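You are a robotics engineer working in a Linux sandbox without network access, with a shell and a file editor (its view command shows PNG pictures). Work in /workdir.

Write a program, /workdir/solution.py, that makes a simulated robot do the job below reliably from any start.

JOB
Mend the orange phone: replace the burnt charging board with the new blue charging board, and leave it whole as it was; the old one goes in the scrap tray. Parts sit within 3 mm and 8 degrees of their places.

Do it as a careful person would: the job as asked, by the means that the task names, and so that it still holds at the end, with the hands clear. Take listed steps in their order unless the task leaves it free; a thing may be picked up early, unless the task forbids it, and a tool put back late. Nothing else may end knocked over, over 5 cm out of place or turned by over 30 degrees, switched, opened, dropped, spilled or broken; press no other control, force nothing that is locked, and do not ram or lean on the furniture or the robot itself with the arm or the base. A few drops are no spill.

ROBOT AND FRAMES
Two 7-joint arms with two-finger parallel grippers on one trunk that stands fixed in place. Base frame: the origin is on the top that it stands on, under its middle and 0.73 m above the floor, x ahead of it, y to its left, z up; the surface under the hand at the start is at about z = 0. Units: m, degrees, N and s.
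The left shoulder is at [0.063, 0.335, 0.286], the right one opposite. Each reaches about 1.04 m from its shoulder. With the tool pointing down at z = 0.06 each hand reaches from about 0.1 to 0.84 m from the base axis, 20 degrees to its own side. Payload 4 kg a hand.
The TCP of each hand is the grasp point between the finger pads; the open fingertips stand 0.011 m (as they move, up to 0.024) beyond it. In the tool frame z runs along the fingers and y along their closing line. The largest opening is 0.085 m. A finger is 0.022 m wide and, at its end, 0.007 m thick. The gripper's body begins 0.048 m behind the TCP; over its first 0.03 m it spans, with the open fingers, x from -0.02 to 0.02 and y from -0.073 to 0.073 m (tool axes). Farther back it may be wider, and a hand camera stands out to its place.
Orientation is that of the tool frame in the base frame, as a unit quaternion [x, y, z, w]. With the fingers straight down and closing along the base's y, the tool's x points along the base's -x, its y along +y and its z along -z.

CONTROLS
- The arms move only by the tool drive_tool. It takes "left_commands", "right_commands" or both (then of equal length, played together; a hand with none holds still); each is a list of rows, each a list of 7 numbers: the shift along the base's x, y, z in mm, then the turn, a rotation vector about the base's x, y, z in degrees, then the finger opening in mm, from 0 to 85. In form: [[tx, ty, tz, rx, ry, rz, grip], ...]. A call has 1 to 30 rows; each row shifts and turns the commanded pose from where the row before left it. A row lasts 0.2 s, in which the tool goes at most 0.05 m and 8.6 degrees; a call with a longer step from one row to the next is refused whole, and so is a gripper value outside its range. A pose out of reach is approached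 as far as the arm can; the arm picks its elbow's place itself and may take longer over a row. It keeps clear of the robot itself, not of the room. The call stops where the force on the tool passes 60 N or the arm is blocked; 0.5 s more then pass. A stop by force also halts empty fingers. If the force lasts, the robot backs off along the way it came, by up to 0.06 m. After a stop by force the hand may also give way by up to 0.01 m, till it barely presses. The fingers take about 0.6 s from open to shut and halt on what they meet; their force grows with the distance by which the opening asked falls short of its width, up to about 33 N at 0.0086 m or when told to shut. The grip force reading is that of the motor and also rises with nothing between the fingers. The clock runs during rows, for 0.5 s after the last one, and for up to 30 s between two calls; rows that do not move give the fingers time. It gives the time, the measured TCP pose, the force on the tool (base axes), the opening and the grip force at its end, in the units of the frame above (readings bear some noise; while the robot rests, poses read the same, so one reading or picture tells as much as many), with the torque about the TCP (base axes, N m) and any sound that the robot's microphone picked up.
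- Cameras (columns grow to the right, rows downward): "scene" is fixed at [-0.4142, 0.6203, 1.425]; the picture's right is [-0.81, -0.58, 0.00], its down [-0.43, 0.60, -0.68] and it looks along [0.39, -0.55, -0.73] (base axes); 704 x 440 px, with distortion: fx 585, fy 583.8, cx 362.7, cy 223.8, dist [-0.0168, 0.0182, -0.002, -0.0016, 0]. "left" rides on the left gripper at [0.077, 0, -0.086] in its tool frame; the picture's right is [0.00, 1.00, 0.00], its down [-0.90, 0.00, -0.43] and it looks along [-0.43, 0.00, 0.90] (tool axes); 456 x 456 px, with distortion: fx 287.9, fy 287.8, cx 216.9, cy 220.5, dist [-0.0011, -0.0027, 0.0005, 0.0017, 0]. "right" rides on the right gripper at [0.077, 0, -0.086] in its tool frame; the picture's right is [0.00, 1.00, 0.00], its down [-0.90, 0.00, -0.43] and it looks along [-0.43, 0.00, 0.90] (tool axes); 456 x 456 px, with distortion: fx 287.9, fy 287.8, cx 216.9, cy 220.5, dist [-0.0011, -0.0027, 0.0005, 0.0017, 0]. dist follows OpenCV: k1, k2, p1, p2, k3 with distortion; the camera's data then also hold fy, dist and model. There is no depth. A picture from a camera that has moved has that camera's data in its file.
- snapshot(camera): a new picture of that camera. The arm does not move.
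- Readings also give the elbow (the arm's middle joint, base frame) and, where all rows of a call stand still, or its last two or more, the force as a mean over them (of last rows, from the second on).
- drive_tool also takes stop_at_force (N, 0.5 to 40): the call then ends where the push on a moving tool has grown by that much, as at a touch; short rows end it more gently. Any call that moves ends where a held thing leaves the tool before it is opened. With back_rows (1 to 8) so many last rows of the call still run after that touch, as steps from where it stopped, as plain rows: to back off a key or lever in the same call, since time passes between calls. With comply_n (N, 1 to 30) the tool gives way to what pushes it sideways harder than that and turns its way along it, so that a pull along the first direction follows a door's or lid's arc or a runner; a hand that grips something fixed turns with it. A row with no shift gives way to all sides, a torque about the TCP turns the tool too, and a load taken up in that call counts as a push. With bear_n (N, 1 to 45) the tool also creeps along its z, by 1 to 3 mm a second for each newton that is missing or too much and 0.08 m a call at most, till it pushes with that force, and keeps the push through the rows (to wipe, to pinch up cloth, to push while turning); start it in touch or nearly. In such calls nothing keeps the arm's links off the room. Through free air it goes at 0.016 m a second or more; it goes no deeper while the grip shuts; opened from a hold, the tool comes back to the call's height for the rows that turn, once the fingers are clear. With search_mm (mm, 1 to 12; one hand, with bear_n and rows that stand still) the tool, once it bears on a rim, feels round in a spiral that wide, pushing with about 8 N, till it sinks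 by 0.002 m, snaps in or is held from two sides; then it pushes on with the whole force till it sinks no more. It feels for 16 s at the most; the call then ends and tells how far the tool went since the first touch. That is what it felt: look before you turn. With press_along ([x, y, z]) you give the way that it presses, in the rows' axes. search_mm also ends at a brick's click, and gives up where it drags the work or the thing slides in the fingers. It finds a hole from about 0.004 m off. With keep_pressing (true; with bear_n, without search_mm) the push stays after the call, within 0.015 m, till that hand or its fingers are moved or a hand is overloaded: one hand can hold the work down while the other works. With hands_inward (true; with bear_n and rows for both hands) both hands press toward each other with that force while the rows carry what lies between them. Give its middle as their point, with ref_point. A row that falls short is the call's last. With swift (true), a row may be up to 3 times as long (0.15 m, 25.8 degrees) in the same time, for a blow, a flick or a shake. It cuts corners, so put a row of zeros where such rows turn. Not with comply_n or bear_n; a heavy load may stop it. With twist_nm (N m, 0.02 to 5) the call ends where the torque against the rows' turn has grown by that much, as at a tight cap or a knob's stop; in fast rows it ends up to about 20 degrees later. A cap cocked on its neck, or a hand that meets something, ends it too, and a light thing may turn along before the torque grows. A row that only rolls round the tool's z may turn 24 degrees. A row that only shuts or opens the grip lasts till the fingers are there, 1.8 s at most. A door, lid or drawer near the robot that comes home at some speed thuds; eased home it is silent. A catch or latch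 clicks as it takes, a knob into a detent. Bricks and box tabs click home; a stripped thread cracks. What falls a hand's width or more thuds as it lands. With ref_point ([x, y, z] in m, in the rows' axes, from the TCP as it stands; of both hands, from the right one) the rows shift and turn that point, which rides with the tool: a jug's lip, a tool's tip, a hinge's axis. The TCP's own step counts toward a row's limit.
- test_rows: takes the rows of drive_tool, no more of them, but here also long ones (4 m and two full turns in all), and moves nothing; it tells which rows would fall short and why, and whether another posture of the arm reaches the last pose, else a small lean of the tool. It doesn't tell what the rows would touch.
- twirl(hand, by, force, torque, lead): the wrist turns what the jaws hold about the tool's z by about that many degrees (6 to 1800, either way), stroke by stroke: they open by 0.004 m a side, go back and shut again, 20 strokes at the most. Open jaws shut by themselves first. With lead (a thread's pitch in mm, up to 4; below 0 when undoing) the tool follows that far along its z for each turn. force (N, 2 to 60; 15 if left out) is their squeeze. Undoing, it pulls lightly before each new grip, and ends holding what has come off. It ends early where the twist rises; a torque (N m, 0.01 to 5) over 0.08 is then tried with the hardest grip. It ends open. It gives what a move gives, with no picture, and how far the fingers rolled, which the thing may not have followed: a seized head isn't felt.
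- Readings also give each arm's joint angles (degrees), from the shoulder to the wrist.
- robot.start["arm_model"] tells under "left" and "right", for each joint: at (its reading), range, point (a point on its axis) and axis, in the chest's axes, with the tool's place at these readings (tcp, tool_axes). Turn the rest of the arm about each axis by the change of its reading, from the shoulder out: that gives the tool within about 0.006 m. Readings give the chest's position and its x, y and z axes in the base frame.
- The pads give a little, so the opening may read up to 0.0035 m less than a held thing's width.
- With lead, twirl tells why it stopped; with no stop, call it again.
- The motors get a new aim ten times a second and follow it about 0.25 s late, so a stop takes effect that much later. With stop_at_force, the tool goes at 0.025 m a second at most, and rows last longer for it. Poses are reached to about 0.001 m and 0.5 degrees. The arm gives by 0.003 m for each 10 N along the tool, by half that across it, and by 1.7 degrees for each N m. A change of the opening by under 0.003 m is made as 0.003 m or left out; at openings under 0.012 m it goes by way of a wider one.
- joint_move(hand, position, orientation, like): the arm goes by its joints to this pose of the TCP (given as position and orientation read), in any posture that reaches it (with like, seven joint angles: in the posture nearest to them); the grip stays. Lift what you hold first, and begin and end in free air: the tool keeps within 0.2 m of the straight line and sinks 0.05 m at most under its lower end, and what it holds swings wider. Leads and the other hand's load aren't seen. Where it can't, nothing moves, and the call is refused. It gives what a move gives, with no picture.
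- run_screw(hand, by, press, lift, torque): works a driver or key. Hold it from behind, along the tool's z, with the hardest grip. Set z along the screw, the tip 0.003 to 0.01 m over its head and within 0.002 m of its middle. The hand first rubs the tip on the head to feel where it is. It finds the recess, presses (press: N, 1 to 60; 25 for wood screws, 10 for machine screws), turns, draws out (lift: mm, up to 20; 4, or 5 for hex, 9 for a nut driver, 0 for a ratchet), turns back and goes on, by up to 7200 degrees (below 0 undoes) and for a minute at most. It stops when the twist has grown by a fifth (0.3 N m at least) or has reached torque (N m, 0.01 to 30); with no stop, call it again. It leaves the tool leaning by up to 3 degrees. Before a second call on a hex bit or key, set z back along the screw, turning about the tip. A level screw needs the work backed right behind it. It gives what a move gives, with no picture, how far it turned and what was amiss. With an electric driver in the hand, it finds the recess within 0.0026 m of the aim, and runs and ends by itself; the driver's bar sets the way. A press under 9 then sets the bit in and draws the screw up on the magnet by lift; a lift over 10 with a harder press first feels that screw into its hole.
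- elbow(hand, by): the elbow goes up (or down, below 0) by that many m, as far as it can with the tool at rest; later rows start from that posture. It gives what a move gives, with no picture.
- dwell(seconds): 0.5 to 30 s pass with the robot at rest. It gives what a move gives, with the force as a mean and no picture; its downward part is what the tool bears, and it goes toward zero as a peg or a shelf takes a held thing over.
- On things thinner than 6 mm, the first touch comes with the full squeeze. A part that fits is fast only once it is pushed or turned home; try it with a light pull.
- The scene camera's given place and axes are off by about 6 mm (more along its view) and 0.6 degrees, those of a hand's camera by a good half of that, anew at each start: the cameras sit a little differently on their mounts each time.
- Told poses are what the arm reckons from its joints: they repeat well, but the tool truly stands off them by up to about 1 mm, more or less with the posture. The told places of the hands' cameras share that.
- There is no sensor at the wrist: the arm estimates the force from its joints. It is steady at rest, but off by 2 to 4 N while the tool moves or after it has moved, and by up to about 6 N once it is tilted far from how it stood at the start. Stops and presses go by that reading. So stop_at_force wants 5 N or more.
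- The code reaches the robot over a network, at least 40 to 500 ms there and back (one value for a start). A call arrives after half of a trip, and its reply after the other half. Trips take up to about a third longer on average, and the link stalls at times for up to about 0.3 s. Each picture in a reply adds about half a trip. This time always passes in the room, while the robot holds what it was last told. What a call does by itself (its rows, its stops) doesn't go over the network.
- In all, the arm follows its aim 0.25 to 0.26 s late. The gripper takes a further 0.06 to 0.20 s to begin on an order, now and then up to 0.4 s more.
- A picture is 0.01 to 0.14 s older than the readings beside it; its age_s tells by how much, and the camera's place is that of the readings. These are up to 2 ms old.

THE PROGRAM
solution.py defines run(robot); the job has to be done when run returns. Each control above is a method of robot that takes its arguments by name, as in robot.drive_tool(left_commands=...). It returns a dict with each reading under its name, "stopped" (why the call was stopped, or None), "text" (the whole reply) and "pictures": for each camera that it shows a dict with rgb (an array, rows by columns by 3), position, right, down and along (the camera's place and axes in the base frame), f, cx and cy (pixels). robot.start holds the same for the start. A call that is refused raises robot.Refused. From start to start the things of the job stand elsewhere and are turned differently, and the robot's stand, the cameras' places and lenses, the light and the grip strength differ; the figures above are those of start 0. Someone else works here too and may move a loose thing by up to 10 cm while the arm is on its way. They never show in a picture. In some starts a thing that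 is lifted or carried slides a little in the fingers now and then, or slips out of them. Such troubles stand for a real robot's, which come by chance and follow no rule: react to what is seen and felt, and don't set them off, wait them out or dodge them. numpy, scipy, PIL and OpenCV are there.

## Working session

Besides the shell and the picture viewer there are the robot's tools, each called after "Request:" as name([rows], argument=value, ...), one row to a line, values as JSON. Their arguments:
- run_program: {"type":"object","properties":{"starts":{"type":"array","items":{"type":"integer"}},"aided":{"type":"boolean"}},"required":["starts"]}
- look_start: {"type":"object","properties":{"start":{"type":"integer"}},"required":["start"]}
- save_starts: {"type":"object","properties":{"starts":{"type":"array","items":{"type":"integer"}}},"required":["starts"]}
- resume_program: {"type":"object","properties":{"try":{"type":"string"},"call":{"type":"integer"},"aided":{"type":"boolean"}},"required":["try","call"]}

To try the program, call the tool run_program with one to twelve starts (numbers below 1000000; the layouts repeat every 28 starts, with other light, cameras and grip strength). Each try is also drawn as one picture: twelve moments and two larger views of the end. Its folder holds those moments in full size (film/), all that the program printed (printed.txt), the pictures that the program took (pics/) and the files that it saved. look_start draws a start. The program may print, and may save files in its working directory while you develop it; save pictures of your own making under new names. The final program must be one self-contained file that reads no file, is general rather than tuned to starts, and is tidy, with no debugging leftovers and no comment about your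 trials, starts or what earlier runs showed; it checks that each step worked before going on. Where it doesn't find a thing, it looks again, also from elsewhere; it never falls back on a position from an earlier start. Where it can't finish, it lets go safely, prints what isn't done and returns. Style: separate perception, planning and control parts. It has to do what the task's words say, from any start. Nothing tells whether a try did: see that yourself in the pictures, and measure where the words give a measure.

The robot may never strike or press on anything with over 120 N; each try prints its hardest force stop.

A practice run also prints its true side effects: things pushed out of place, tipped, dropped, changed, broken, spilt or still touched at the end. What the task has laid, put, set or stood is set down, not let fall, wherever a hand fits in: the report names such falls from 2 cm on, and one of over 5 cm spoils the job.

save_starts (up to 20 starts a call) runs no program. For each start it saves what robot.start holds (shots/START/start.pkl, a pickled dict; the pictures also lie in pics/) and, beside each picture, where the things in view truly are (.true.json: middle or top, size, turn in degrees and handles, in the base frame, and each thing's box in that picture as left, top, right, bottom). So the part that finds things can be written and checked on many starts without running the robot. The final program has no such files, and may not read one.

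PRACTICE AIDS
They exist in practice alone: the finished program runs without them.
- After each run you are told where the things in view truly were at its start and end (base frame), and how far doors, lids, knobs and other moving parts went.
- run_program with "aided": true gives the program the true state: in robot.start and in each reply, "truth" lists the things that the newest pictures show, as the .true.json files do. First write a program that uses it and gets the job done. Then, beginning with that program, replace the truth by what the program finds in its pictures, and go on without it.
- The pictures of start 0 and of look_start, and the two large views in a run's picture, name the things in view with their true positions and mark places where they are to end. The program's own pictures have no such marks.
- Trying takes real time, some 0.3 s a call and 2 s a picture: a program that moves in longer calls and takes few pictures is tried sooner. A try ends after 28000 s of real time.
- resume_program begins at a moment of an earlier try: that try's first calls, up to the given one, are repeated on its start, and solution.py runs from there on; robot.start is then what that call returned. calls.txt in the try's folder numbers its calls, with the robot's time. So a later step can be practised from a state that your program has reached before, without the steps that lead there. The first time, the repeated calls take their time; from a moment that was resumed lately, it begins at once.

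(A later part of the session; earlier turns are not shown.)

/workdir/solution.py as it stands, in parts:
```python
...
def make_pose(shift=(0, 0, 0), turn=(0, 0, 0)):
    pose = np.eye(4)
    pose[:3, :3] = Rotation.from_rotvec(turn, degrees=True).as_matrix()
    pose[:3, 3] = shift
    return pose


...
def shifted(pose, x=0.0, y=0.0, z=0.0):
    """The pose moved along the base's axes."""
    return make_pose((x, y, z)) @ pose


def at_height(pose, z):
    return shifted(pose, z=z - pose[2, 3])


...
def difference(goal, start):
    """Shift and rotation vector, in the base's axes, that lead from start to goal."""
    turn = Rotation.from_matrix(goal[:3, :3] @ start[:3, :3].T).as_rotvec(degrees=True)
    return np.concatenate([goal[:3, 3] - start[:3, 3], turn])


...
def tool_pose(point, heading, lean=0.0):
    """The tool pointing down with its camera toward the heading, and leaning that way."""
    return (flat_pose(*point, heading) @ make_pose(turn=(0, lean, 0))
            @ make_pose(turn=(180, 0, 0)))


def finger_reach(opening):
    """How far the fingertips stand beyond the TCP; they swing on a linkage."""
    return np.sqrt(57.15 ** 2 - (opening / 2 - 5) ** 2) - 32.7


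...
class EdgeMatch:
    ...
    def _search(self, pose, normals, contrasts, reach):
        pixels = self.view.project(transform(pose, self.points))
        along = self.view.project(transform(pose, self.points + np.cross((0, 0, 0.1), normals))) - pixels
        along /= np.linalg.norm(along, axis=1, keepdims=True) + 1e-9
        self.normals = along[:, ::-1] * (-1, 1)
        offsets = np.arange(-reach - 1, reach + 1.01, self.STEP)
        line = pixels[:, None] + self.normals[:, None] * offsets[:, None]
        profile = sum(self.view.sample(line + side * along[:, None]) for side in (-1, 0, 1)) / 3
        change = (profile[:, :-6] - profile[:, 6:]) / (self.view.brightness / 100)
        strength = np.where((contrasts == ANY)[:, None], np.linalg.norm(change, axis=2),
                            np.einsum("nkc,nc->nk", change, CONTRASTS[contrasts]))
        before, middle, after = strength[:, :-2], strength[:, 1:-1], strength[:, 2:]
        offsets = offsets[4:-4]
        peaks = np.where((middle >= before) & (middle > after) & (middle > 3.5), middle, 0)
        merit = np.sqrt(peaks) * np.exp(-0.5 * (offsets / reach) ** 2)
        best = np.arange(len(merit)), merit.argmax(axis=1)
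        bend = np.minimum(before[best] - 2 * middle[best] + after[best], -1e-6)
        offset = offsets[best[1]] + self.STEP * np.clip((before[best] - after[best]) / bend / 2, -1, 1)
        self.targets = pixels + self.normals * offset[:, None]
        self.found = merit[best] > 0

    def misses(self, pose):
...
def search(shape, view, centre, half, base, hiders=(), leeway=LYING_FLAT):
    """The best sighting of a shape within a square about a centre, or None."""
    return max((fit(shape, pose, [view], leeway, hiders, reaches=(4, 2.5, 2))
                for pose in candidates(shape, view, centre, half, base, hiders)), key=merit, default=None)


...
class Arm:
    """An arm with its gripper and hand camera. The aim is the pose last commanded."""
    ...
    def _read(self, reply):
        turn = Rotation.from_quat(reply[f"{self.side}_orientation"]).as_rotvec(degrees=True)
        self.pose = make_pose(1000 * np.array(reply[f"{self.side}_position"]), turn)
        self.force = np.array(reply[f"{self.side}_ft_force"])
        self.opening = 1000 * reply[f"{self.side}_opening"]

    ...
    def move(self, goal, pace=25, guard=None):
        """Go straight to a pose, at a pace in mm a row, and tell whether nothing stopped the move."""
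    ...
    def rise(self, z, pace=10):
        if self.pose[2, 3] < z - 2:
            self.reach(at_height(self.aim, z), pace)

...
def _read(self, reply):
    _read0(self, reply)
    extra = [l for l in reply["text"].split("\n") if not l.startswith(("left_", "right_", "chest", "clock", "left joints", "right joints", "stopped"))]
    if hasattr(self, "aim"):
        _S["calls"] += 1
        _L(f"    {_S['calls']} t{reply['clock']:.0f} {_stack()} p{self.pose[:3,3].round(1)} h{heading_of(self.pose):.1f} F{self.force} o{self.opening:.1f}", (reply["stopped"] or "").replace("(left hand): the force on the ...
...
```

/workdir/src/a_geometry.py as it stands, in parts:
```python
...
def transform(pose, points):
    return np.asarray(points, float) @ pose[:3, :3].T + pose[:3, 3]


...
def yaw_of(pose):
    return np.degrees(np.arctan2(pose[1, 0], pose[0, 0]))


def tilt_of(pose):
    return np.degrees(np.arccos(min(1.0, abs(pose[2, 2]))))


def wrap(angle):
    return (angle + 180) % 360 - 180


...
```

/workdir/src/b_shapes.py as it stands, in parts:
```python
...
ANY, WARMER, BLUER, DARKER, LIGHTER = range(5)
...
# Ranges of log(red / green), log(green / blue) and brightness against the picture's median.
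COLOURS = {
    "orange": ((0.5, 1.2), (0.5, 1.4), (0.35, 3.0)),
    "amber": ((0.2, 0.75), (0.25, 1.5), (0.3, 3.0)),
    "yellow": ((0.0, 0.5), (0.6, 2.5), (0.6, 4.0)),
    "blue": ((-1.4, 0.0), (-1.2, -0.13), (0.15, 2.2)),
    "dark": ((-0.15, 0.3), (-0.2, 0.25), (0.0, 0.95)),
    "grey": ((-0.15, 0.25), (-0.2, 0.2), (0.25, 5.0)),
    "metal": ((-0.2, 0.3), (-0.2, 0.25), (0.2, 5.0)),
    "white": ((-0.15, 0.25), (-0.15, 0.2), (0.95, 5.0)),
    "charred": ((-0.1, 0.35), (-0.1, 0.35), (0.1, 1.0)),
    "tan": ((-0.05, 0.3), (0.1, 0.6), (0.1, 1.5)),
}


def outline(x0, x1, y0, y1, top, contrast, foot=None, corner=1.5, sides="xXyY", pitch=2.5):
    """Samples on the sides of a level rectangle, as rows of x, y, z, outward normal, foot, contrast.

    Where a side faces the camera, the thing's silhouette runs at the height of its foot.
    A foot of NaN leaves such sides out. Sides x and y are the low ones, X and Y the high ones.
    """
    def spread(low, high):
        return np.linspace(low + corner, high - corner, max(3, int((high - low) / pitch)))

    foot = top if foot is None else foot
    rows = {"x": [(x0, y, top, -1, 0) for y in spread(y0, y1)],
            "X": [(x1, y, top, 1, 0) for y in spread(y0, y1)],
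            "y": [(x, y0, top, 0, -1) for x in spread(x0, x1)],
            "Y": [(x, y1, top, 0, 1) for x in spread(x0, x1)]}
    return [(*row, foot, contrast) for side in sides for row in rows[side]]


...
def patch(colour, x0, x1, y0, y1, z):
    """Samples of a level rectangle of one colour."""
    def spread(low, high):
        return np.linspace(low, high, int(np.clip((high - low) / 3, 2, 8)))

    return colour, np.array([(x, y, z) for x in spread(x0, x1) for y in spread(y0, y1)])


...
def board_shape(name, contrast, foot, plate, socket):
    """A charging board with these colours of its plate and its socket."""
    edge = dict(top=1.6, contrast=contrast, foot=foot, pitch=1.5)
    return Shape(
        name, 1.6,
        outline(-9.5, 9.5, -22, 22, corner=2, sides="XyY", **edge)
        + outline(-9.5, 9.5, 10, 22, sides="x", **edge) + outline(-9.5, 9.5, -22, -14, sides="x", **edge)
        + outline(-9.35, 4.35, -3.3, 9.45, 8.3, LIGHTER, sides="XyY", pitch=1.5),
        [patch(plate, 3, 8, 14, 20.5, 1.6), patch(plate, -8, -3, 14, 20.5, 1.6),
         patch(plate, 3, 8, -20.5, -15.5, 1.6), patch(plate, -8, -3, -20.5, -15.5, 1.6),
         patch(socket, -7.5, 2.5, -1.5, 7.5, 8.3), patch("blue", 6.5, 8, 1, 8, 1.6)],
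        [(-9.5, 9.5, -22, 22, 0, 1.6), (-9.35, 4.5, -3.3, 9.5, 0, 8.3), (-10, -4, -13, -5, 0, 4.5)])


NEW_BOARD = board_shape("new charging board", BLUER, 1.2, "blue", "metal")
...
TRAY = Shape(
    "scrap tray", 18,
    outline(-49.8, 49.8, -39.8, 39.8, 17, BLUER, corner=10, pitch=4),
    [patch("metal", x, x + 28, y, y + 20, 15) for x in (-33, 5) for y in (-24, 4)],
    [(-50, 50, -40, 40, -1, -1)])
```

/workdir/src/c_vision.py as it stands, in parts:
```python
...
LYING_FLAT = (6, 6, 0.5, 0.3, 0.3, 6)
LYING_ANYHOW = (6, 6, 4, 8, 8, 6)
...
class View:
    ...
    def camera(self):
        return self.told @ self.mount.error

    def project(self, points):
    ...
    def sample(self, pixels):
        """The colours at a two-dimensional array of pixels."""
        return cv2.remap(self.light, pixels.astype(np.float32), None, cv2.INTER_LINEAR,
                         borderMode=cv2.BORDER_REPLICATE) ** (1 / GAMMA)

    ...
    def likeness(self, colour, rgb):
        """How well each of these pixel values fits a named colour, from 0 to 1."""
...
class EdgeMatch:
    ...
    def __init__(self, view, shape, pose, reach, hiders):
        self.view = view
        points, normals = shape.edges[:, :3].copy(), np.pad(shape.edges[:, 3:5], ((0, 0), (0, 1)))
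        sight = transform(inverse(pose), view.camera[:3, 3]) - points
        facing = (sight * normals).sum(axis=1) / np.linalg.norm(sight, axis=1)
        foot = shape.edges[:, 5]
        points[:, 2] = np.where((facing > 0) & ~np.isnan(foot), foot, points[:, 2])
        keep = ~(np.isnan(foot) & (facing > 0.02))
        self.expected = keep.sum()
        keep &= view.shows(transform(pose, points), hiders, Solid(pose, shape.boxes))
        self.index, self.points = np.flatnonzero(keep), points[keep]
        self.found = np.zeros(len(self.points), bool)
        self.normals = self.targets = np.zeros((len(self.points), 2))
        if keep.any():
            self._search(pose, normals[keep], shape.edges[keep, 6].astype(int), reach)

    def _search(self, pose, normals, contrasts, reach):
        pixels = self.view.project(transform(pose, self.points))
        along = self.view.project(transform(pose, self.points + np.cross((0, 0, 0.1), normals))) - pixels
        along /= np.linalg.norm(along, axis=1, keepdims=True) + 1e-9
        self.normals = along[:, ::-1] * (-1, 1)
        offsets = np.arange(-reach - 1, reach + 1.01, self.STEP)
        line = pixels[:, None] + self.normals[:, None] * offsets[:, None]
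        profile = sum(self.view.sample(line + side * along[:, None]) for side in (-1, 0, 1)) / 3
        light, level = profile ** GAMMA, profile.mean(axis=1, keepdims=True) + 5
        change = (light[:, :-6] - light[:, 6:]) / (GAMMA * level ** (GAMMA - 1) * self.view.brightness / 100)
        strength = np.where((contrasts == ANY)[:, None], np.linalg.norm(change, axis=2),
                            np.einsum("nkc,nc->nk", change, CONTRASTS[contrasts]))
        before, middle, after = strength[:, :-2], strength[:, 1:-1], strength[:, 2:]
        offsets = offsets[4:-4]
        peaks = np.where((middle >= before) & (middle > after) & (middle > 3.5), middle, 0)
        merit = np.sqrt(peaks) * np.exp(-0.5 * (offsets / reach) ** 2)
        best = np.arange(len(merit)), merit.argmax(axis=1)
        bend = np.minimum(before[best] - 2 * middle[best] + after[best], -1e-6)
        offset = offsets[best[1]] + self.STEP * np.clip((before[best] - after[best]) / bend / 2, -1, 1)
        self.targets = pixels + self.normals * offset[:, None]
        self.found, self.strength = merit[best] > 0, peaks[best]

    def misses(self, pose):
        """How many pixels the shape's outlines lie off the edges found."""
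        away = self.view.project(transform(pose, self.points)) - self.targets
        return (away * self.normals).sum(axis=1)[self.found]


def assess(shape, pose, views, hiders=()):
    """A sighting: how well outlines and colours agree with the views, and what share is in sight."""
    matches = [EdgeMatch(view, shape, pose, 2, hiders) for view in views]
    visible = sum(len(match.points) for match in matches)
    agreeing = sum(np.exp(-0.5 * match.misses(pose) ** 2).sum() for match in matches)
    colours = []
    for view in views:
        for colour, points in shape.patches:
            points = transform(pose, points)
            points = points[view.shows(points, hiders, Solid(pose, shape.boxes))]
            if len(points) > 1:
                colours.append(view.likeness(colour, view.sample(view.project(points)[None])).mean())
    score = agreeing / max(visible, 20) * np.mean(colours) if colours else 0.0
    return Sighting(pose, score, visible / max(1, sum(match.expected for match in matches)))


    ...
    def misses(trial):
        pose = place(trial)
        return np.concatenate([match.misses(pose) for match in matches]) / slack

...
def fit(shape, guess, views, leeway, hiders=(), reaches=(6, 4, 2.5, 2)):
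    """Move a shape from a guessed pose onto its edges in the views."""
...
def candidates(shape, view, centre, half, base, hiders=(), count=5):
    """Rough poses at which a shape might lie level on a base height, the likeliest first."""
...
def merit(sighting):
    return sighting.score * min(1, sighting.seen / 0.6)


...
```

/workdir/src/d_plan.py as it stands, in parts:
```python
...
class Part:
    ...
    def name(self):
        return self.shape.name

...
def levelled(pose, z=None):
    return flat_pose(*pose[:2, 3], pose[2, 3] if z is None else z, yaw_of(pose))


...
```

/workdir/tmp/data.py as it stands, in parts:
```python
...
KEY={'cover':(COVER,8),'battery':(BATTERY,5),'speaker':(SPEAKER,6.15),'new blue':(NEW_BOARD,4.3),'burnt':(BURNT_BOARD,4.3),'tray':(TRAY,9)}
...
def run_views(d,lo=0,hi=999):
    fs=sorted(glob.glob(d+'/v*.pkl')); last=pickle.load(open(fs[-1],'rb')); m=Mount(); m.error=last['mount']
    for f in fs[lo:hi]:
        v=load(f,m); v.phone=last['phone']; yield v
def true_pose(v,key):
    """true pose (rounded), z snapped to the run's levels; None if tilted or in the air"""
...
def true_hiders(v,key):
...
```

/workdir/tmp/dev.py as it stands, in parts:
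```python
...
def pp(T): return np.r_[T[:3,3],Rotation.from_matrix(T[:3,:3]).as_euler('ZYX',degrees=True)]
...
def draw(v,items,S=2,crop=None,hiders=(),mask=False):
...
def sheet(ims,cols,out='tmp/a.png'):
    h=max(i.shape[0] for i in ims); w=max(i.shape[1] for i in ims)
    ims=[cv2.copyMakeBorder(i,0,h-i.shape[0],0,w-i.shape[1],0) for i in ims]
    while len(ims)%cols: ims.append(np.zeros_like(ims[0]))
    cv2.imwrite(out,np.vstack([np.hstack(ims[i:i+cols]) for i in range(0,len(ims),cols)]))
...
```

View /workdir/tmp/a.png

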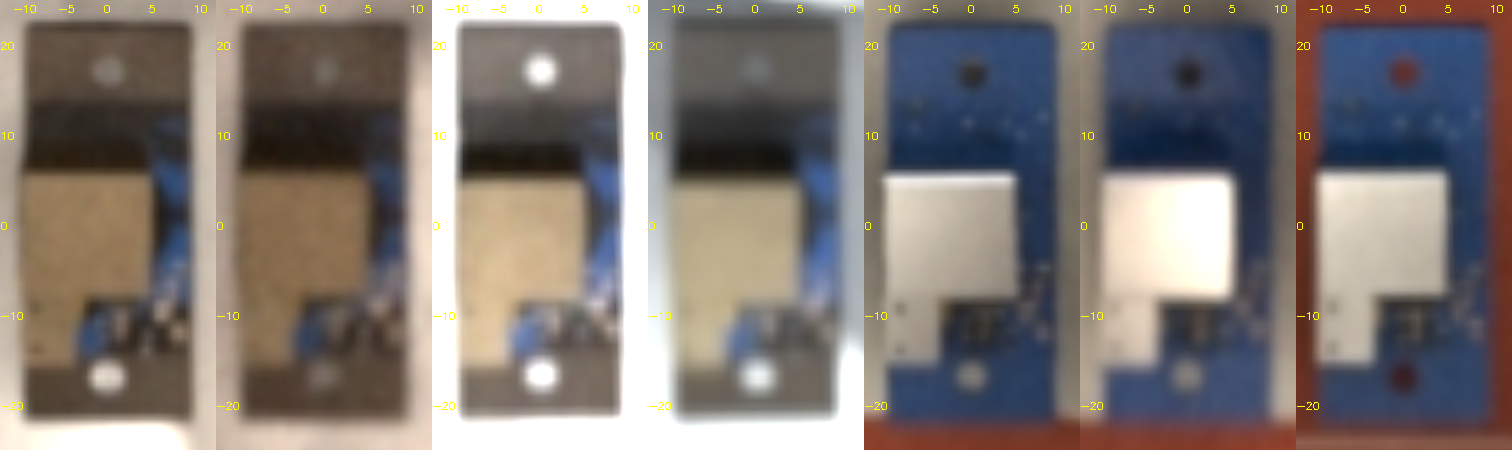

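```bash
cd /workdir && python - <<'E'
def sub(f,a,b):
    s=open(f).read(); assert s.count(a)==1,(f,a); open(f,'w').write(s.replace(a,b))
f='src/b_shapes.py'
s=open(f).read(); a=s.index('COLOURS = {'); b=s.index('def outline')
s=s[:a]+'''COLOURS = {
    "orange": ((0.48, 1.2), (0.38, 1.4), (0.35, 3.0)),
    "amber": ((0.2, 0.75), (0.22, 1.5), (0.3, 3.0)),
    "yellow": ((0.0, 0.48), (0.48, 2.5), (0.6, 4.0)),
    "tan": ((-0.03, 0.33), (0.08, 0.5), (0.15, 2.0)),
    "blue": ((-1.4, 0.0), (-1.2, -0.12), (0.15, 2.2)),
    "charred": ((-0.12, 0.3), (-0.12, 0.3), (0.1, 1.4)),
    "dark": ((-0.15, 0.2), (-0.18, 0.2), (0.0, 1.05)),
    "grey": ((-0.17, 0.2), (-0.18, 0.18), (0.25, 1.8)),
    "metal": ((-0.17, 0.2), (-0.18, 0.2), (0.3, 6.0)),
    "white": ((-0.15, 0.2), (-0.12, 0.22), (0.9, 6.0)),
}


'''+s[b:]
open(f,'w').write(s)
sub(f,'''        + outline(-9.35, 4.35, -3.3, 9.45, 8.3, LIGHTER, sides="XyY", pitch=1.5),''','''        + outline(-9.35, 4.35, -3.3, 9.45, 8.3, LIGHTER, sides="XY", pitch=1.5)
        + outline(-4, 4.35, -3.3, 9.45, 8.3, LIGHTER, sides="y", pitch=1.5),''')
sub(f,'''patch(plate, 3, 8, -20.5, -15.5, 1.6), patch(plate, -8, -3, -20.5, -15.5, 1.6),
         patch(socket, -7.5, 2.5, -1.5, 7.5, 8.3), patch("blue", 6.5, 8, 1, 8, 1.6)],''','''patch(plate, 3, 8, -20.5, -15.5, 1.6), patch(plate, -8, -3, -20.5, -17, 1.6),
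         patch(socket, -7.5, 2.5, -1.5, 7.5, 8.3)],''')
f='src/c_vision.py'
sub(f,'''        self.found, self.strength = merit[best] > 0, peaks[best]''','''        self.found = merit[best] > 0
        self.clarity = np.clip((peaks[best] - 3) / 6, 0, 1)[self.found]''')
sub(f,'''        self.found = np.zeros(len(self.points), bool)
''','''        self.found, self.clarity = np.zeros(len(self.points), bool), np.zeros(0)
''')
sub(f,'''sum(np.exp(-0.5 * match.misses(pose) ** 2).sum() for match in matches)''','''sum(match.clarity @ np.exp(-0.5 * match.misses(pose) ** 2) for match in matches)''')
E
cat > tmp/fp.py <<'E'
exec(open('tmp/data.py').read())
for key in sys.argv[1].split(','):
    shape=KEY[key][0]; T=[];F=[]; t0=time.time(); n=0
    for d in sys.argv[2:]:
        vs=[v for v in run_views(d) if 'survey' in v.d['tag'] and not v.d['held']]
        for v in vs[:6:2]+vs[6:7]:
            P=true_pose(v,key); H=true_hiders(v,key); bt=0; bf=(0,None); n+=1
            for base in ((0,) if key=='tray' else (0,14,28)):
                for c in candidates(shape,v,v.camera[:2,3],280,base,H):
                    s=fit(shape,c,[v],LYING_FLAT if key=='tray' else LYING_ANYHOW,H,reaches=(4,2.5,2))
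                    near=P is not None and np.linalg.norm(s.pose[:2,3]-P[:2,3])<8
                    ok=near and (abs(wrap(yaw_of(s.pose)-yaw_of(P)))<8 or key=='tray' and abs(wrap(2*(yaw_of(s.pose)-yaw_of(P))))<16)
                    if ok: bt=max(bt,merit(s))
                    elif merit(s)>bf[0]: bf=(merit(s),pp(s.pose).round(),v.name[5:-4],near)
            if P is not None and (P[2,3]<20 or key=='cover'): T.append(round(bt,2))
            F.append(bf)
    print(key,'true',np.array(T),'sec/view',round((time.time()-t0)/n,1))
    for f in sorted(F,key=lambda f:-f[0])[:4]: print('    false',round(f[0],2),*f[1:])
E
(python tmp/fp.py "new blue,burnt,tray" runs/014_start* > tmp/o1.txt &  python tmp/fp.py "speaker,battery,cover" runs/014_start* > tmp/o2.txt; wait); cat tmp/o1.txt tmp/o2.txt
```

```text
new blue true [0.97 0.98 0.95 0.99 0.99 0.99 0.99 0.98 0.98 0.97 0.99 0.98 0.99 0.99] sec/view 7.3
    false 0.71 [ 280. -171.   16. -161.   -0.   -2.] 014_start3/v031 True
    false 0.7 [ 280. -170.   16. -162.   -3.   -2.] 014_start3/v007 True
    false 0.69 [ 196. -141.   10.  165.   -3.   -6.] 014_start0/v033 True
    false 0.68 [ 280. -170.   16. -162.    1.   -2.] 014_start3/v019 True
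burnt true [0.98 0.97 0.99 0.97 0.98 0.98 0.98] sec/view 17.8
    false 0.83 [  92. -166.   22.   -5.   -7.    7.] 014_start0/v058 False
    false 0.82 [  93. -165.   23.   -4.   -7.    5.] 014_start0/v033 False
    false 0.71 [ 321. -194.    1.  180.   -1.    2.] 014_start12/v029 True
    false 0.71 [ 320. -195.    1. -180.   -4.   -0.] 014_start12/v033 True
tray true [0 0 0 0 0 0 0 0 0 0 0 0 0 0 0] sec/view 1.5
    false 0 None
    false 0 None
    false 0 None
    false 0 None
speaker true [0.97 0.98 0.99 0.99 0.92 0.98 0.98] sec/view 15.5
    false 0.71 [ 203. -152.   -2.  -14.  -16.   -2.] 014_start0/v033 False
    false 0.71 [ 203. -152.   -1.  -13.  -17.   -4.] 014_start0/v019 False
    false 0.69 [ 208. -189.   -3.    8.  -17.   -4.] 014_start7/v007 False
    false 0.67 [ 208. -135.   -1.  -17.  -18.    3.] 014_start0/v007 False
battery true [0.97 0.96 0.96 0.98 0.98 0.97 0.99 0.99 0.89 0.9  0.93] sec/view 1.1
    false 0.59 [ 146. -173.   26.    1.  -10.   -3.] 014_start12/v019 False
    false 0.59 [ 146. -173.   27.    1.  -11.   -3.] 014_start12/v029 False
    false 0.59 [ 145. -173.   27.    1.  -10.   -3.] 014_start12/v033 False
    false 0.55 [ 140. -173.   27.    1.  -10.   -2.] 014_start7/v032 False
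cover true [0.97 0.98 0.98 0.99 0.98 0.99 1.   1.   0.98 1.   0.99 0.98 0.99 0.99 0.99] sec/view 2.6
    false 0.92 [ 172. -275.   25. -180.    0.   -1.] 014_start7/v007 False
    false 0.92 [ 171. -275.   25.  180.    1.   -1.] 014_start0/v007 False
    false 0.87 [ 172. -276.   25. -180.    0.   -1.] 014_start3/v007 False
    false 0.76 [ 172. -275.   26. -180.    1.   -0.] 014_start12/v007 False
```

```bash
cd /workdir && sed -i 's/    "scrap tray", 18,/    "scrap tray", 17,/' src/b_shapes.py && cat > tmp/pairs.py <<'E'
exec(open('tmp/data.py').read())
for key in sys.argv[1].split(','):
    shape=KEY[key][0]; R={}
    for d in sys.argv[2:]:
        vs=list(run_views(d))
        for a,b in zip(vs,vs[1:]):
            if not(a.d['tag'].endswith('inspect') and b.d['tag'].endswith('inspect') and a.d['step'][1]==shape.name and a.tool[2,3]>b.tool[2,3]+10): continue
            P=true_pose(b,key)
            if P is None or np.linalg.norm(P[:2,3]-b.tool[:2,3])>15: continue
            H=true_hiders(b,key)
            fr=fit(shape,P,[a,b],LYING_ANYHOW,H,reaches=(10,6,4,2.5,2))
            fl=[fit(shape,levelled(fr.pose,P[2,3]+dz),[a,b],(6,6,.1,.1,.1,6),H) for dz in (0,2,4)]
            e=pp(fr.pose); one=fit(shape,fl[0].pose,[b],LYING_ANYHOW,H)
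            R.setdefault(round(P[2,3]-b.phone[2,3]),[]).append([e[2]-P[2,3],e[4],e[5],fr.score,*[f.score-fr.score for f in fl],fr.seen,one.pose[2,3]-P[2,3],tilt_of(one.pose)])
    for l,r in sorted(R.items()):
        r=np.array(r); print(f'{key} level {l} n={len(r)} (dz pitch roll score flat0 flat2 flat4 seen | single dz tilt)\n     min',r.min(0),'\n     max',r.max(0))
E
python tmp/pairs.py "new blue,burnt,speaker,battery,cover" runs/013_start* runs/014_start*;  python tmp/fp.py "tray" runs/014_start*
```

```text
new blue level 0 n=4 (dz pitch roll score flat0 flat2 flat4 seen | single dz tilt)
     min [-0.34 -1.04 -0.93  0.89 -0.01 -0.07 -0.26  1.    0.39  0.17] 
     max [ 0.21 -0.39 -0.2   0.98  0.01 -0.04 -0.13  1.    1.11  1.  ]
new blue level 14 n=2 (dz pitch roll score flat0 flat2 flat4 seen | single dz tilt)
     min [ 0.15 -0.05 -0.66  0.92 -0.01 -0.08 -0.18  1.    0.98  0.31] 
     max [ 0.52  0.25 -0.22  0.98  0.01 -0.01 -0.13  1.    1.54  0.52]
new blue level 26 n=14 (dz pitch roll score flat0 flat2 flat4 seen | single dz tilt)
     min [ -2.61  -3.07 -13.4    0.49  -0.02  -0.28  -0.41   0.42  -0.56   0.3 ] 
     max [ 1.95  0.26 -0.58  0.93  0.37  0.35 -0.09  0.86  0.81  1.32]
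burnt level 4 n=2 (dz pitch roll score flat0 flat2 flat4 seen | single dz tilt)
     min [-1.41 -0.22 -0.66  0.97 -0.02 -0.07 -0.15  1.   -0.02  0.28] 
     max [ 0.35  0.71  0.28  0.99 -0.   -0.03 -0.11  1.    0.33  0.64]
speaker level 0 n=6 (dz pitch roll score flat0 flat2 flat4 seen | single dz tilt)
     min [-0.7   0.1  -0.68  0.91 -0.04 -0.18 -0.32  0.94 -0.54  0.32] 
     max [ 0.25  3.46  0.01  0.98  0.07 -0.07 -0.26  1.    0.16  6.33]
speaker level 26 n=5 (dz pitch roll score flat0 flat2 flat4 seen | single dz tilt)
     min [ 0.21 -0.39 -0.43  0.9  -0.03 -0.07 -0.21  0.83  0.23  0.25] 
     max [ 0.87  0.51  0.26  0.96  0.02 -0.04 -0.15  0.96  0.72  0.62]
battery level 0 n=6 (dz pitch roll score flat0 flat2 flat4 seen | single dz tilt)
     min [-0.57  0.19 -0.02  0.96 -0.01 -0.17 -0.4   0.95 -0.26  0.16] 
     max [ 0.12  0.82  0.53  0.99 -0.   -0.1  -0.29  1.    0.17  0.57]
battery level 27 n=6 (dz pitch roll score flat0 flat2 flat4 seen | single dz tilt)
     min [ 0.02 -0.05 -0.18  0.97 -0.03 -0.15 -0.41  0.9   0.    0.15] 
     max [ 0.86  0.58  0.28  0.99 -0.   -0.05 -0.34  0.96  0.65  0.45]
cover level 0 n=6 (dz pitch roll score flat0 flat2 flat4 seen | single dz tilt)
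     min [-0.36 -0.39 -0.29  0.97 -0.01 -0.29 -0.51  1.   -0.3   0.07] 
     max [ 0.48 -0.02  0.29  0.99  0.   -0.1  -0.42  1.    0.16  0.28]
cover level 26 n=6 (dz pitch roll score flat0 flat2 flat4 seen | single dz tilt)
     min [ 0.02 -0.36 -0.13  0.96 -0.01 -0.22 -0.61  0.9   0.09  0.11] 
     max [ 0.57  0.01  0.29  0.99 -0.   -0.11 -0.5   1.    0.28  0.28]
tray true [0.84 0.81 0.79 0.77 0.99 0.99 0.99 0.99 0.97 0.98 0.95 0.99 0.99 0.98 0.98] sec/view 2.3
    false 0.47 [381. -44.  -0. -93.  -0.   0.] 014_start7/v032 False
    false 0.47 [386. -47.  -0.  95.  -0.  -0.] 014_start3/v007 False
    false 0.46 [381. -43.   0.  87.  -0.  -0.] 014_start7/v007 False
    false 0.46 [381. -43.  -0.  87.   0.  -0.] 014_start7/v028 False
```

```bash
cd /workdir && cat > tmp/t9.py <<'E'
exec(open('tmp/data.py').read())
ims=[]
key='new blue'; shape=NEW_BOARD
for d in ['runs/014_start0','runs/014_start3']:
    vs=list(run_views(d))
    for a,b in zip(vs,vs[1:]):
        if not(a.d['tag'].endswith('inspect') and b.d['tag'].endswith('inspect') and a.d['step'][1]==shape.name and a.tool[2,3]>b.tool[2,3]+10): continue
        P=true_pose(b,key)
        if P is None or P[2,3]<20 or np.linalg.norm(P[:2,3]-b.tool[:2,3])>15: continue
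        H=true_hiders(b,key); fr=fit(shape,P,[a,b],LYING_ANYHOW,H,reaches=(10,6,4,2.5,2)); fl=fit(shape,P,[a,b],(6,6,.1,.1,.1,6),H)
        print(b.name,pp(fr.pose),round(fr.score,2),round(fr.seen,2),pp(fl.pose),round(fl.score,2),round(fl.seen,2))
        if fr.score<0.8 and len(ims)<4:
            for v in (a,b): ims.append(draw(v,[(shape,fr.pose)],S=4,crop=(*v.project(P[:3,3]),50),hiders=H))
v=list(run_views('runs/014_start0',6,7))[0]; P=true_pose(v,'tray'); s=fit(TRAY,P,[v],LYING_FLAT); print(s.score,s.seen)
ims.append(draw(v,[(TRAY,s.pose)],S=3,crop=(*v.project(P[:3,3]),66)))
for c,p in TRAY.patches:
    rgb=v.sample(v.project(transform(s.pose,p))[None])[0]; lg=np.log(rgb+6); print(np.median(lg[:,0]-lg[:,1]),np.median(lg[:,1]-lg[:,2]),v.likeness(c,rgb).mean())
sheet(ims,5)
E
python tmp/t9.py
```

```text
runs/014_start0/v038.pkl [ 147.29 -278.28   24.35   -0.7    -0.48  -11.4 ] 0.49 0.64 [ 147.17 -274.84   25.59    0.16   -0.01   -0.03] 0.85 0.86
runs/014_start0/v041.pkl [ 147.43 -279.43   22.96   -0.06   -1.18  -11.98] 0.8 0.42 [ 147.19 -274.77   25.57    0.02   -0.01   -0.01] 0.84 0.86
runs/014_start0/v043.pkl [ 147.44 -279.33   23.62   -0.44   -2.12  -13.1 ] 0.58 0.6 [ 147.18 -274.82   25.59    0.08   -0.01   -0.04] 0.85 0.86
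runs/014_start0/v049.pkl [ 147.45 -279.51   23.27   -0.96   -3.07  -13.3 ] 0.75 0.55 [ 147.05 -274.71   25.58   -0.23   -0.01   -0.01] 0.86 0.86
runs/014_start0/v051.pkl [ 147.14 -278.65   24.58   -0.7    -1.52  -12.59] 0.52 0.65 [ 147.01 -274.78   25.57   -0.16   -0.01   -0.01] 0.88 0.86
runs/014_start0/v057.pkl [ 147.08 -279.19   23.82   -1.53   -2.75  -13.4 ] 0.52 0.6 [ 146.76 -274.67   25.57   -0.35   -0.01   -0.01] 0.88 0.86
runs/014_start0/v060.pkl [ 146.77 -275.83   27.52   -1.03   -0.05  -11.03] 0.65 0.85 [ 146.92 -274.43   25.58   -0.41   -0.01   -0.  ] 0.88 0.86
runs/014_start0/v062.pkl [ 146.64 -277.55   25.3    -0.96    0.26  -11.98] 0.54 0.67 [ 146.71 -274.39   25.57   -0.53   -0.01   -0.02] 0.88 0.85
runs/014_start3/v039.pkl [ 147.56 -276.01   25.67    0.2    -0.63   -0.74] 0.93 0.86 [ 147.53 -275.94   25.69    0.18   -0.01   -0.05] 0.92 0.86
runs/014_start3/v041.pkl [ 147.62 -279.22   24.73    0.24   -0.68  -10.79] 0.55 0.66 [ 147.49 -275.84   25.68    0.22   -0.01   -0.04] 0.91 0.86
runs/014_start3/v044.pkl [ 147.62 -275.58   26.21    0.68   -0.77   -0.58] 0.89 0.86 [ 147.61 -275.96   25.69    0.65   -0.01   -0.04] 0.88 0.86
runs/014_start3/v046.pkl [ 147.4  -275.63   26.09    0.62   -0.81   -0.73] 0.9 0.85 [ 147.38 -275.91   25.69    0.55   -0.01   -0.05] 0.88 0.86
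runs/014_start3/v052.pkl [ 147.18 -278.29   25.59   -0.52   -0.48  -11.15] 0.55 0.69 [ 147.18 -275.44   25.68    0.21   -0.01   -0.03] 0.92 0.85
runs/014_start3/v054.pkl [ 147.06 -278.94   24.62   -0.29   -0.24  -11.51] 0.54 0.65 [ 146.96 -275.32   25.68    0.31   -0.01   -0.01] 0.91 0.85
0.8306696785400842 1.0
0.07881856 0.069663525 1.0
0.08239722 0.07221484 1.0
0.06958008 0.06290197 1.0
0.078095675 0.07048917 1.0
```

View /workdir/tmp/a.png

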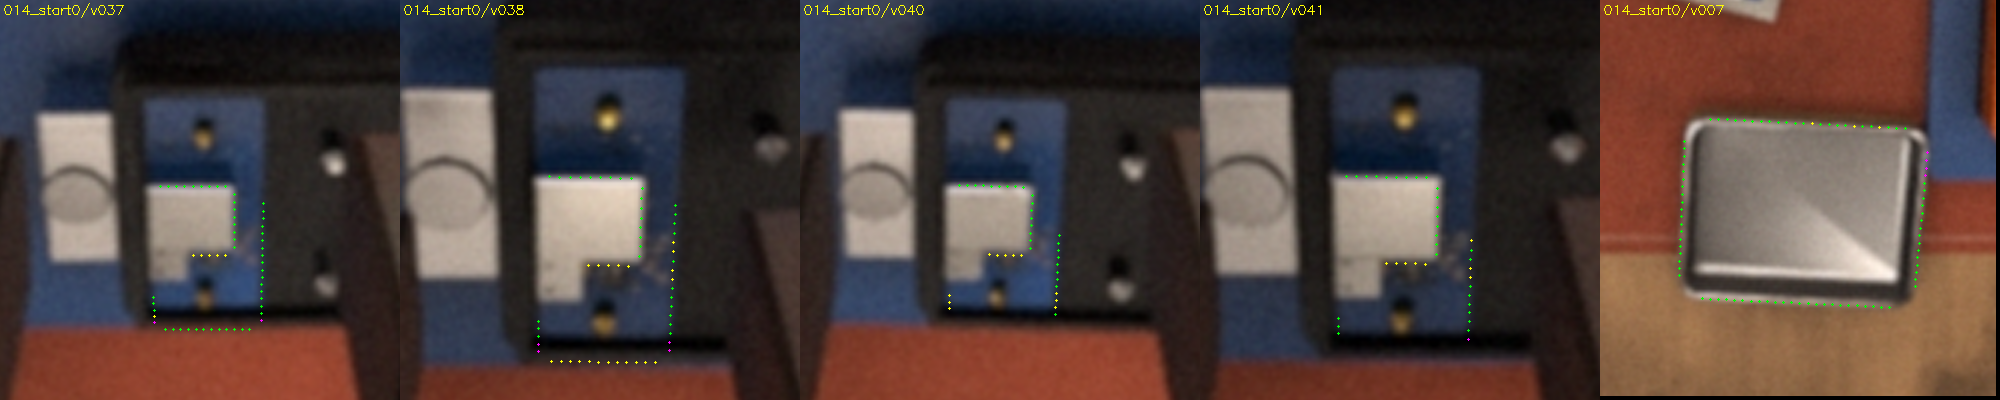

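```bash
cd /workdir && cat src/[a-e]_*.py > solution.py && cat >> solution.py <<'E'

import re
def run(robot):
    other = Arm(robot, "right"); arm = Arm(robot, "left")
    other.rise(400, pace=25)
    other.move(at_height(shifted(other.aim, *((250, -680) - other.aim[:2, 3])), 400))
    arm.rise(360, pace=25); arm.move(tool_pose((195,-150,340),0,-15)); arm.move(tool_pose((195,-150,250),0,-15))
    arm.width = 21
    arm.move(tool_pose((145,-250,80),90,3.5))
    out = open("out.txt","w")
    for x in (144.4,142.4):
      for head in (90,):
        for lean in (3.5,5,7,10):
            line=[]
            for op in (14,21,36):
                for z in (30,42,52):
                    g = tool_pose((x,-259,z),head,lean) @ make_pose((0,0,-finger_reach(14)))
                    rows=[[*map(float,difference(g,arm.aim)),op]]+[[0,-1,0,0,0,0,op]]*29
                    t = robot.test_rows(left_commands=rows)["text"]
                    m = re.search(r"rows? (\d+)", t) if "short" in t else None
                    line.append(-258-int(m.group(1)) if m else 0)
            print(x,head,lean,line,file=out)
    print(t,file=out)
E
```

```text
(no output)
```

Request:
run_program(starts=[3], aided=true)

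```text
start 3: the program ran to its end; ended at 32 s after 79 calls; force stops 0; side effects: none; picture: runs/015_start3/film.png
truly, at the start (base frame, m): new blue charging board middle [0.28, -0.169, 0.018], turned -72.0 degrees; orange back cover middle [0.195, -0.275, 0.034], turned -90.0 degrees; scrap top [0.105, -0.167, 0.004], turned -36.0 degrees; leaflet middle [0.457, -0.162, 0.133], turned -85.0 degrees; green round cell middle [0.242, -0.496, 0.037], turned -90.0 degrees; green round cell middle [0.242, -0.54, 0.037], turned -90.0 degrees; green round cell middle [0.242, -0.584, 0.037], turned -90.0 degrees; green round cell middle [0.198, -0.496, 0.037], turned -90.0 degrees; green round cell middle [0.198, -0.54, 0.037], turned -90.0 degrees; leaflet middle [0.464, -0.73, 0.133], turned -90.0 degrees; green round cell middle [0.198, -0.584, 0.037], turned -90.0 degrees; brass nozzle middle [0.42, 0.13, 0.019], turned -90.0 degrees; wooden cell block middle [0.22, -0.54, 0.008], turned -90.0 degrees; perforated heat guard middle [0.42, 0.215, 0.016], turned -90.0 degrees; knurled ring nut middle [0.33, 0.145, 0.014], turned -90.0 degrees; steel barrel middle [0.24, 0.085, 0.037], turned -90.0 degrees
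truly, at the end (base frame, m): orange back cover middle [0.195, -0.275, 0.034], turned -90.0 degrees; scrap top [0.105, -0.167, 0.004], turned -36.0 degrees; scrap tray middle [0.105, -0.167, 0.009], turned -36.0 degrees; yellow cell spacer middle [0.065, -0.48, 0.011], turned -90.0 degrees; green round cell middle [0.198, -0.496, 0.037], turned -90.0 degrees; green round cell middle [0.242, -0.496, 0.037], turned -90.0 degrees; green round cell middle [0.198, -0.54, 0.037], turned -90.0 degrees; wooden cell block middle [0.22, -0.54, 0.008], turned -90.0 degrees; green round cell middle [0.242, -0.54, 0.037], turned -90.0 degrees; leaflet middle [0.457, -0.162, 0.133], turned -85.0 degrees; green round cell middle [0.198, -0.584, 0.037], turned -90.0 degrees; green round cell middle [0.242, -0.584, 0.037], turned -90.0 degrees; black bottom cap middle [0.065, -0.595, 0.009], turned -90.0 degrees; leaflet middle [0.464, -0.73, 0.133], turned -90.0 degrees; knurled ring nut middle [0.33, 0.145, 0.014], turned -90.0 degrees
```

```bash
cd /workdir && cat runs/015_start3/out.txt | cut -c1-700
```

```text
144.4 90 3.5 [0, 0, 0, 0, 0, 0, 0, 0, 0]
144.4 90 5 [0, 0, 0, 0, 0, 0, 0, 0, 0]
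144.4 90 7 [0, 0, 0, 0, 0, 0, 0, 0, 0]
144.4 90 10 [0, 0, 0, 0, 0, 0, 0, 0, 0]
142.4 90 3.5 [0, 0, 0, 0, 0, 0, 0, 0, 0]
142.4 90 5 [0, 0, 0, 0, 0, 0, 0, 0, 0]
142.4 90 7 [0, 0, 0, 0, 0, 0, 0, 0, 0]
142.4 90 10 [0, 0, 0, 0, 0, 0, 0, 0, 0]
every row is in reach
```

```bash
cd /workdir && cat src/[a-e]_*.py > solution.py && cat >> solution.py <<'E'

import re
def run(robot):
    other = Arm(robot, "right"); arm = Arm(robot, "left")
    other.rise(400, pace=25)
    other.move(at_height(shifted(other.aim, *((250, -680) - other.aim[:2, 3])), 400))
    arm.rise(360, pace=25); arm.move(tool_pose((195,-150,340),0,-15)); arm.move(tool_pose((195,-150,250),0,-15))
    out = open("out.txt","w")
    for op in (14,36):
      for head,lean in ((90,0),(90,3.5),(90,7),(-90,-3.5)):
        arm.width = op
        g = tool_pose((144.4,-250,48),head,lean) @ make_pose((0,0,-finger_reach(14)))
        arm.move(shifted(g,20,20,10)); arm.move(g)
        rows=[[0,-1.5,0,0,0,0,op]]*30
        t = robot.test_rows(left_commands=rows)["text"]
        r = robot.drive_tool(left_commands=rows); arm._read(r); arm.aim=arm.pose
        print(op,head,lean,"TEST",t[:200],"| tips",(arm.pose@make_pose((0,0,finger_reach(14))))[:3,3].round(1),r["left_elbow"],r["left_joint angles"] if "left_joint angles" in r else "",[l for l in r["text"].split("\n") if "reach" in l],file=out)
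        arm.move(g); arm.move(shifted(g,20,20,10))
E
```

```text
(no output)
```

Request:
run_program(starts=[3], aided=true)

```text
start 3: the program ran to its end; ended at 132 s after 57 calls; force stops 0; side effects: none; picture: runs/016_start3/film.png
truly, at the start (base frame, m): new blue charging board middle [0.28, -0.169, 0.018], turned -72.0 degrees; orange back cover middle [0.195, -0.275, 0.034], turned -90.0 degrees; scrap top [0.105, -0.167, 0.004], turned -36.0 degrees; leaflet middle [0.457, -0.162, 0.133], turned -85.0 degrees; green round cell middle [0.242, -0.496, 0.037], turned -90.0 degrees; green round cell middle [0.242, -0.54, 0.037], turned -90.0 degrees; green round cell middle [0.242, -0.584, 0.037], turned -90.0 degrees; green round cell middle [0.198, -0.496, 0.037], turned -90.0 degrees; green round cell middle [0.198, -0.54, 0.037], turned -90.0 degrees; leaflet middle [0.464, -0.73, 0.133], turned -90.0 degrees; green round cell middle [0.198, -0.584, 0.037], turned -90.0 degrees; brass nozzle middle [0.42, 0.13, 0.019], turned -90.0 degrees; wooden cell block middle [0.22, -0.54, 0.008], turned -90.0 degrees; perforated heat guard middle [0.42, 0.215, 0.016], turned -90.0 degrees; knurled ring nut middle [0.33, 0.145, 0.014], turned -90.0 degrees; steel barrel middle [0.24, 0.085, 0.037], turned -90.0 degrees
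truly, at the end (base frame, m): new blue charging board middle [0.28, -0.169, 0.018], turned -72.0 degrees; orange back cover middle [0.195, -0.275, 0.034], turned -90.0 degrees; scrap top [0.105, -0.167, 0.004], turned -36.0 degrees; scrap tray middle [0.105, -0.167, 0.009], turned -36.0 degrees; white rest block middle [0.28, -0.169, 0.007], turned -72.0 degrees; green round cell middle [0.198, -0.496, 0.037], turned -90.0 degrees; yellow cell spacer middle [0.065, -0.48, 0.011], turned -90.0 degrees; green round cell middle [0.242, -0.496, 0.037], turned -90.0 degrees; leaflet middle [0.457, -0.162, 0.133], turned -85.0 degrees; green round cell middle [0.198, -0.54, 0.037], turned -90.0 degrees; steel barrel middle [0.24, 0.085, 0.037], turned -90.0 degrees; green round cell middle [0.242, -0.54, 0.037], turned -90.0 degrees; wooden cell block middle [0.22, -0.54, 0.008], turned -90.0 degrees; green round cell middle [0.198, -0.584, 0.037], turned -90.0 degrees; green round cell middle [0.242, -0.584, 0.037], turned -90.0 degrees; leaflet middle [0.464, -0.73, 0.133], turned -90.0 degrees
```

```bash
cd /workdir && cat runs/016_start3/out.txt | sed 's/left hand out of reach, approached as far as the arm can//' | cut -c1-500
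```

```text
14 90 0 TEST every row is in reach | tips [ 145.3 -268.9   48.9] [0.03, -0.0139, 0.5259] [96.1, 54.7, 30.1, 68.7, -27.1, 63.4, -154.3] []
14 90 3.5 TEST every row is in reach | tips [ 144.3 -273.9   47.4] [0.026, -0.0078, 0.5351] [96.8, 53.3, 30.8, 72.8, -30.1, 58.4, -151.6] []
14 90 7 TEST every row is in reach | tips [ 144.5 -279.5   48.4] [0.024, 0.0009, 0.5451] [97.3, 51.5, 30.3, 77.0, -31.4, 52.5, -150.4] []
14 -90 -3.5 TEST every row is in reach | tips [ 154.3 -242.5   52.6] [0.1618, 0.0341, 0.5669] [72.0, 48.2, -15.3, 79.1, 14.2, 51.0, -0.4] []
36 90 0 TEST every row is in reach | tips [ 145.3 -267.4   48.2] [0.0261, -0.014, 0.5261] [96.6, 54.8, 31.3, 69.2, -28.3, 63.4, -153.8] []
36 90 3.5 TEST every row is in reach | tips [ 143.7 -273.5   47.8] [0.026, -0.0059, 0.537] [96.8, 53.0, 30.4, 73.3, -29.6, 57.8, -152.2] []
36 90 7 TEST every row is in reach | tips [ 144.3 -279.6   48. ] [0.027, -0.0001, 0.5451] [96.9, 51.6, 29.6, 76.6, -30.7, 52.8, -150.6] []
36 -90 -3.5 TEST every row is in reach | tips [ 154.4 -242.5   52.8] [0.164, 0.0348, 0.5669] [71.6, 48.3, -15.9, 79.2, 14.6, 51.0, -0.7] []
```

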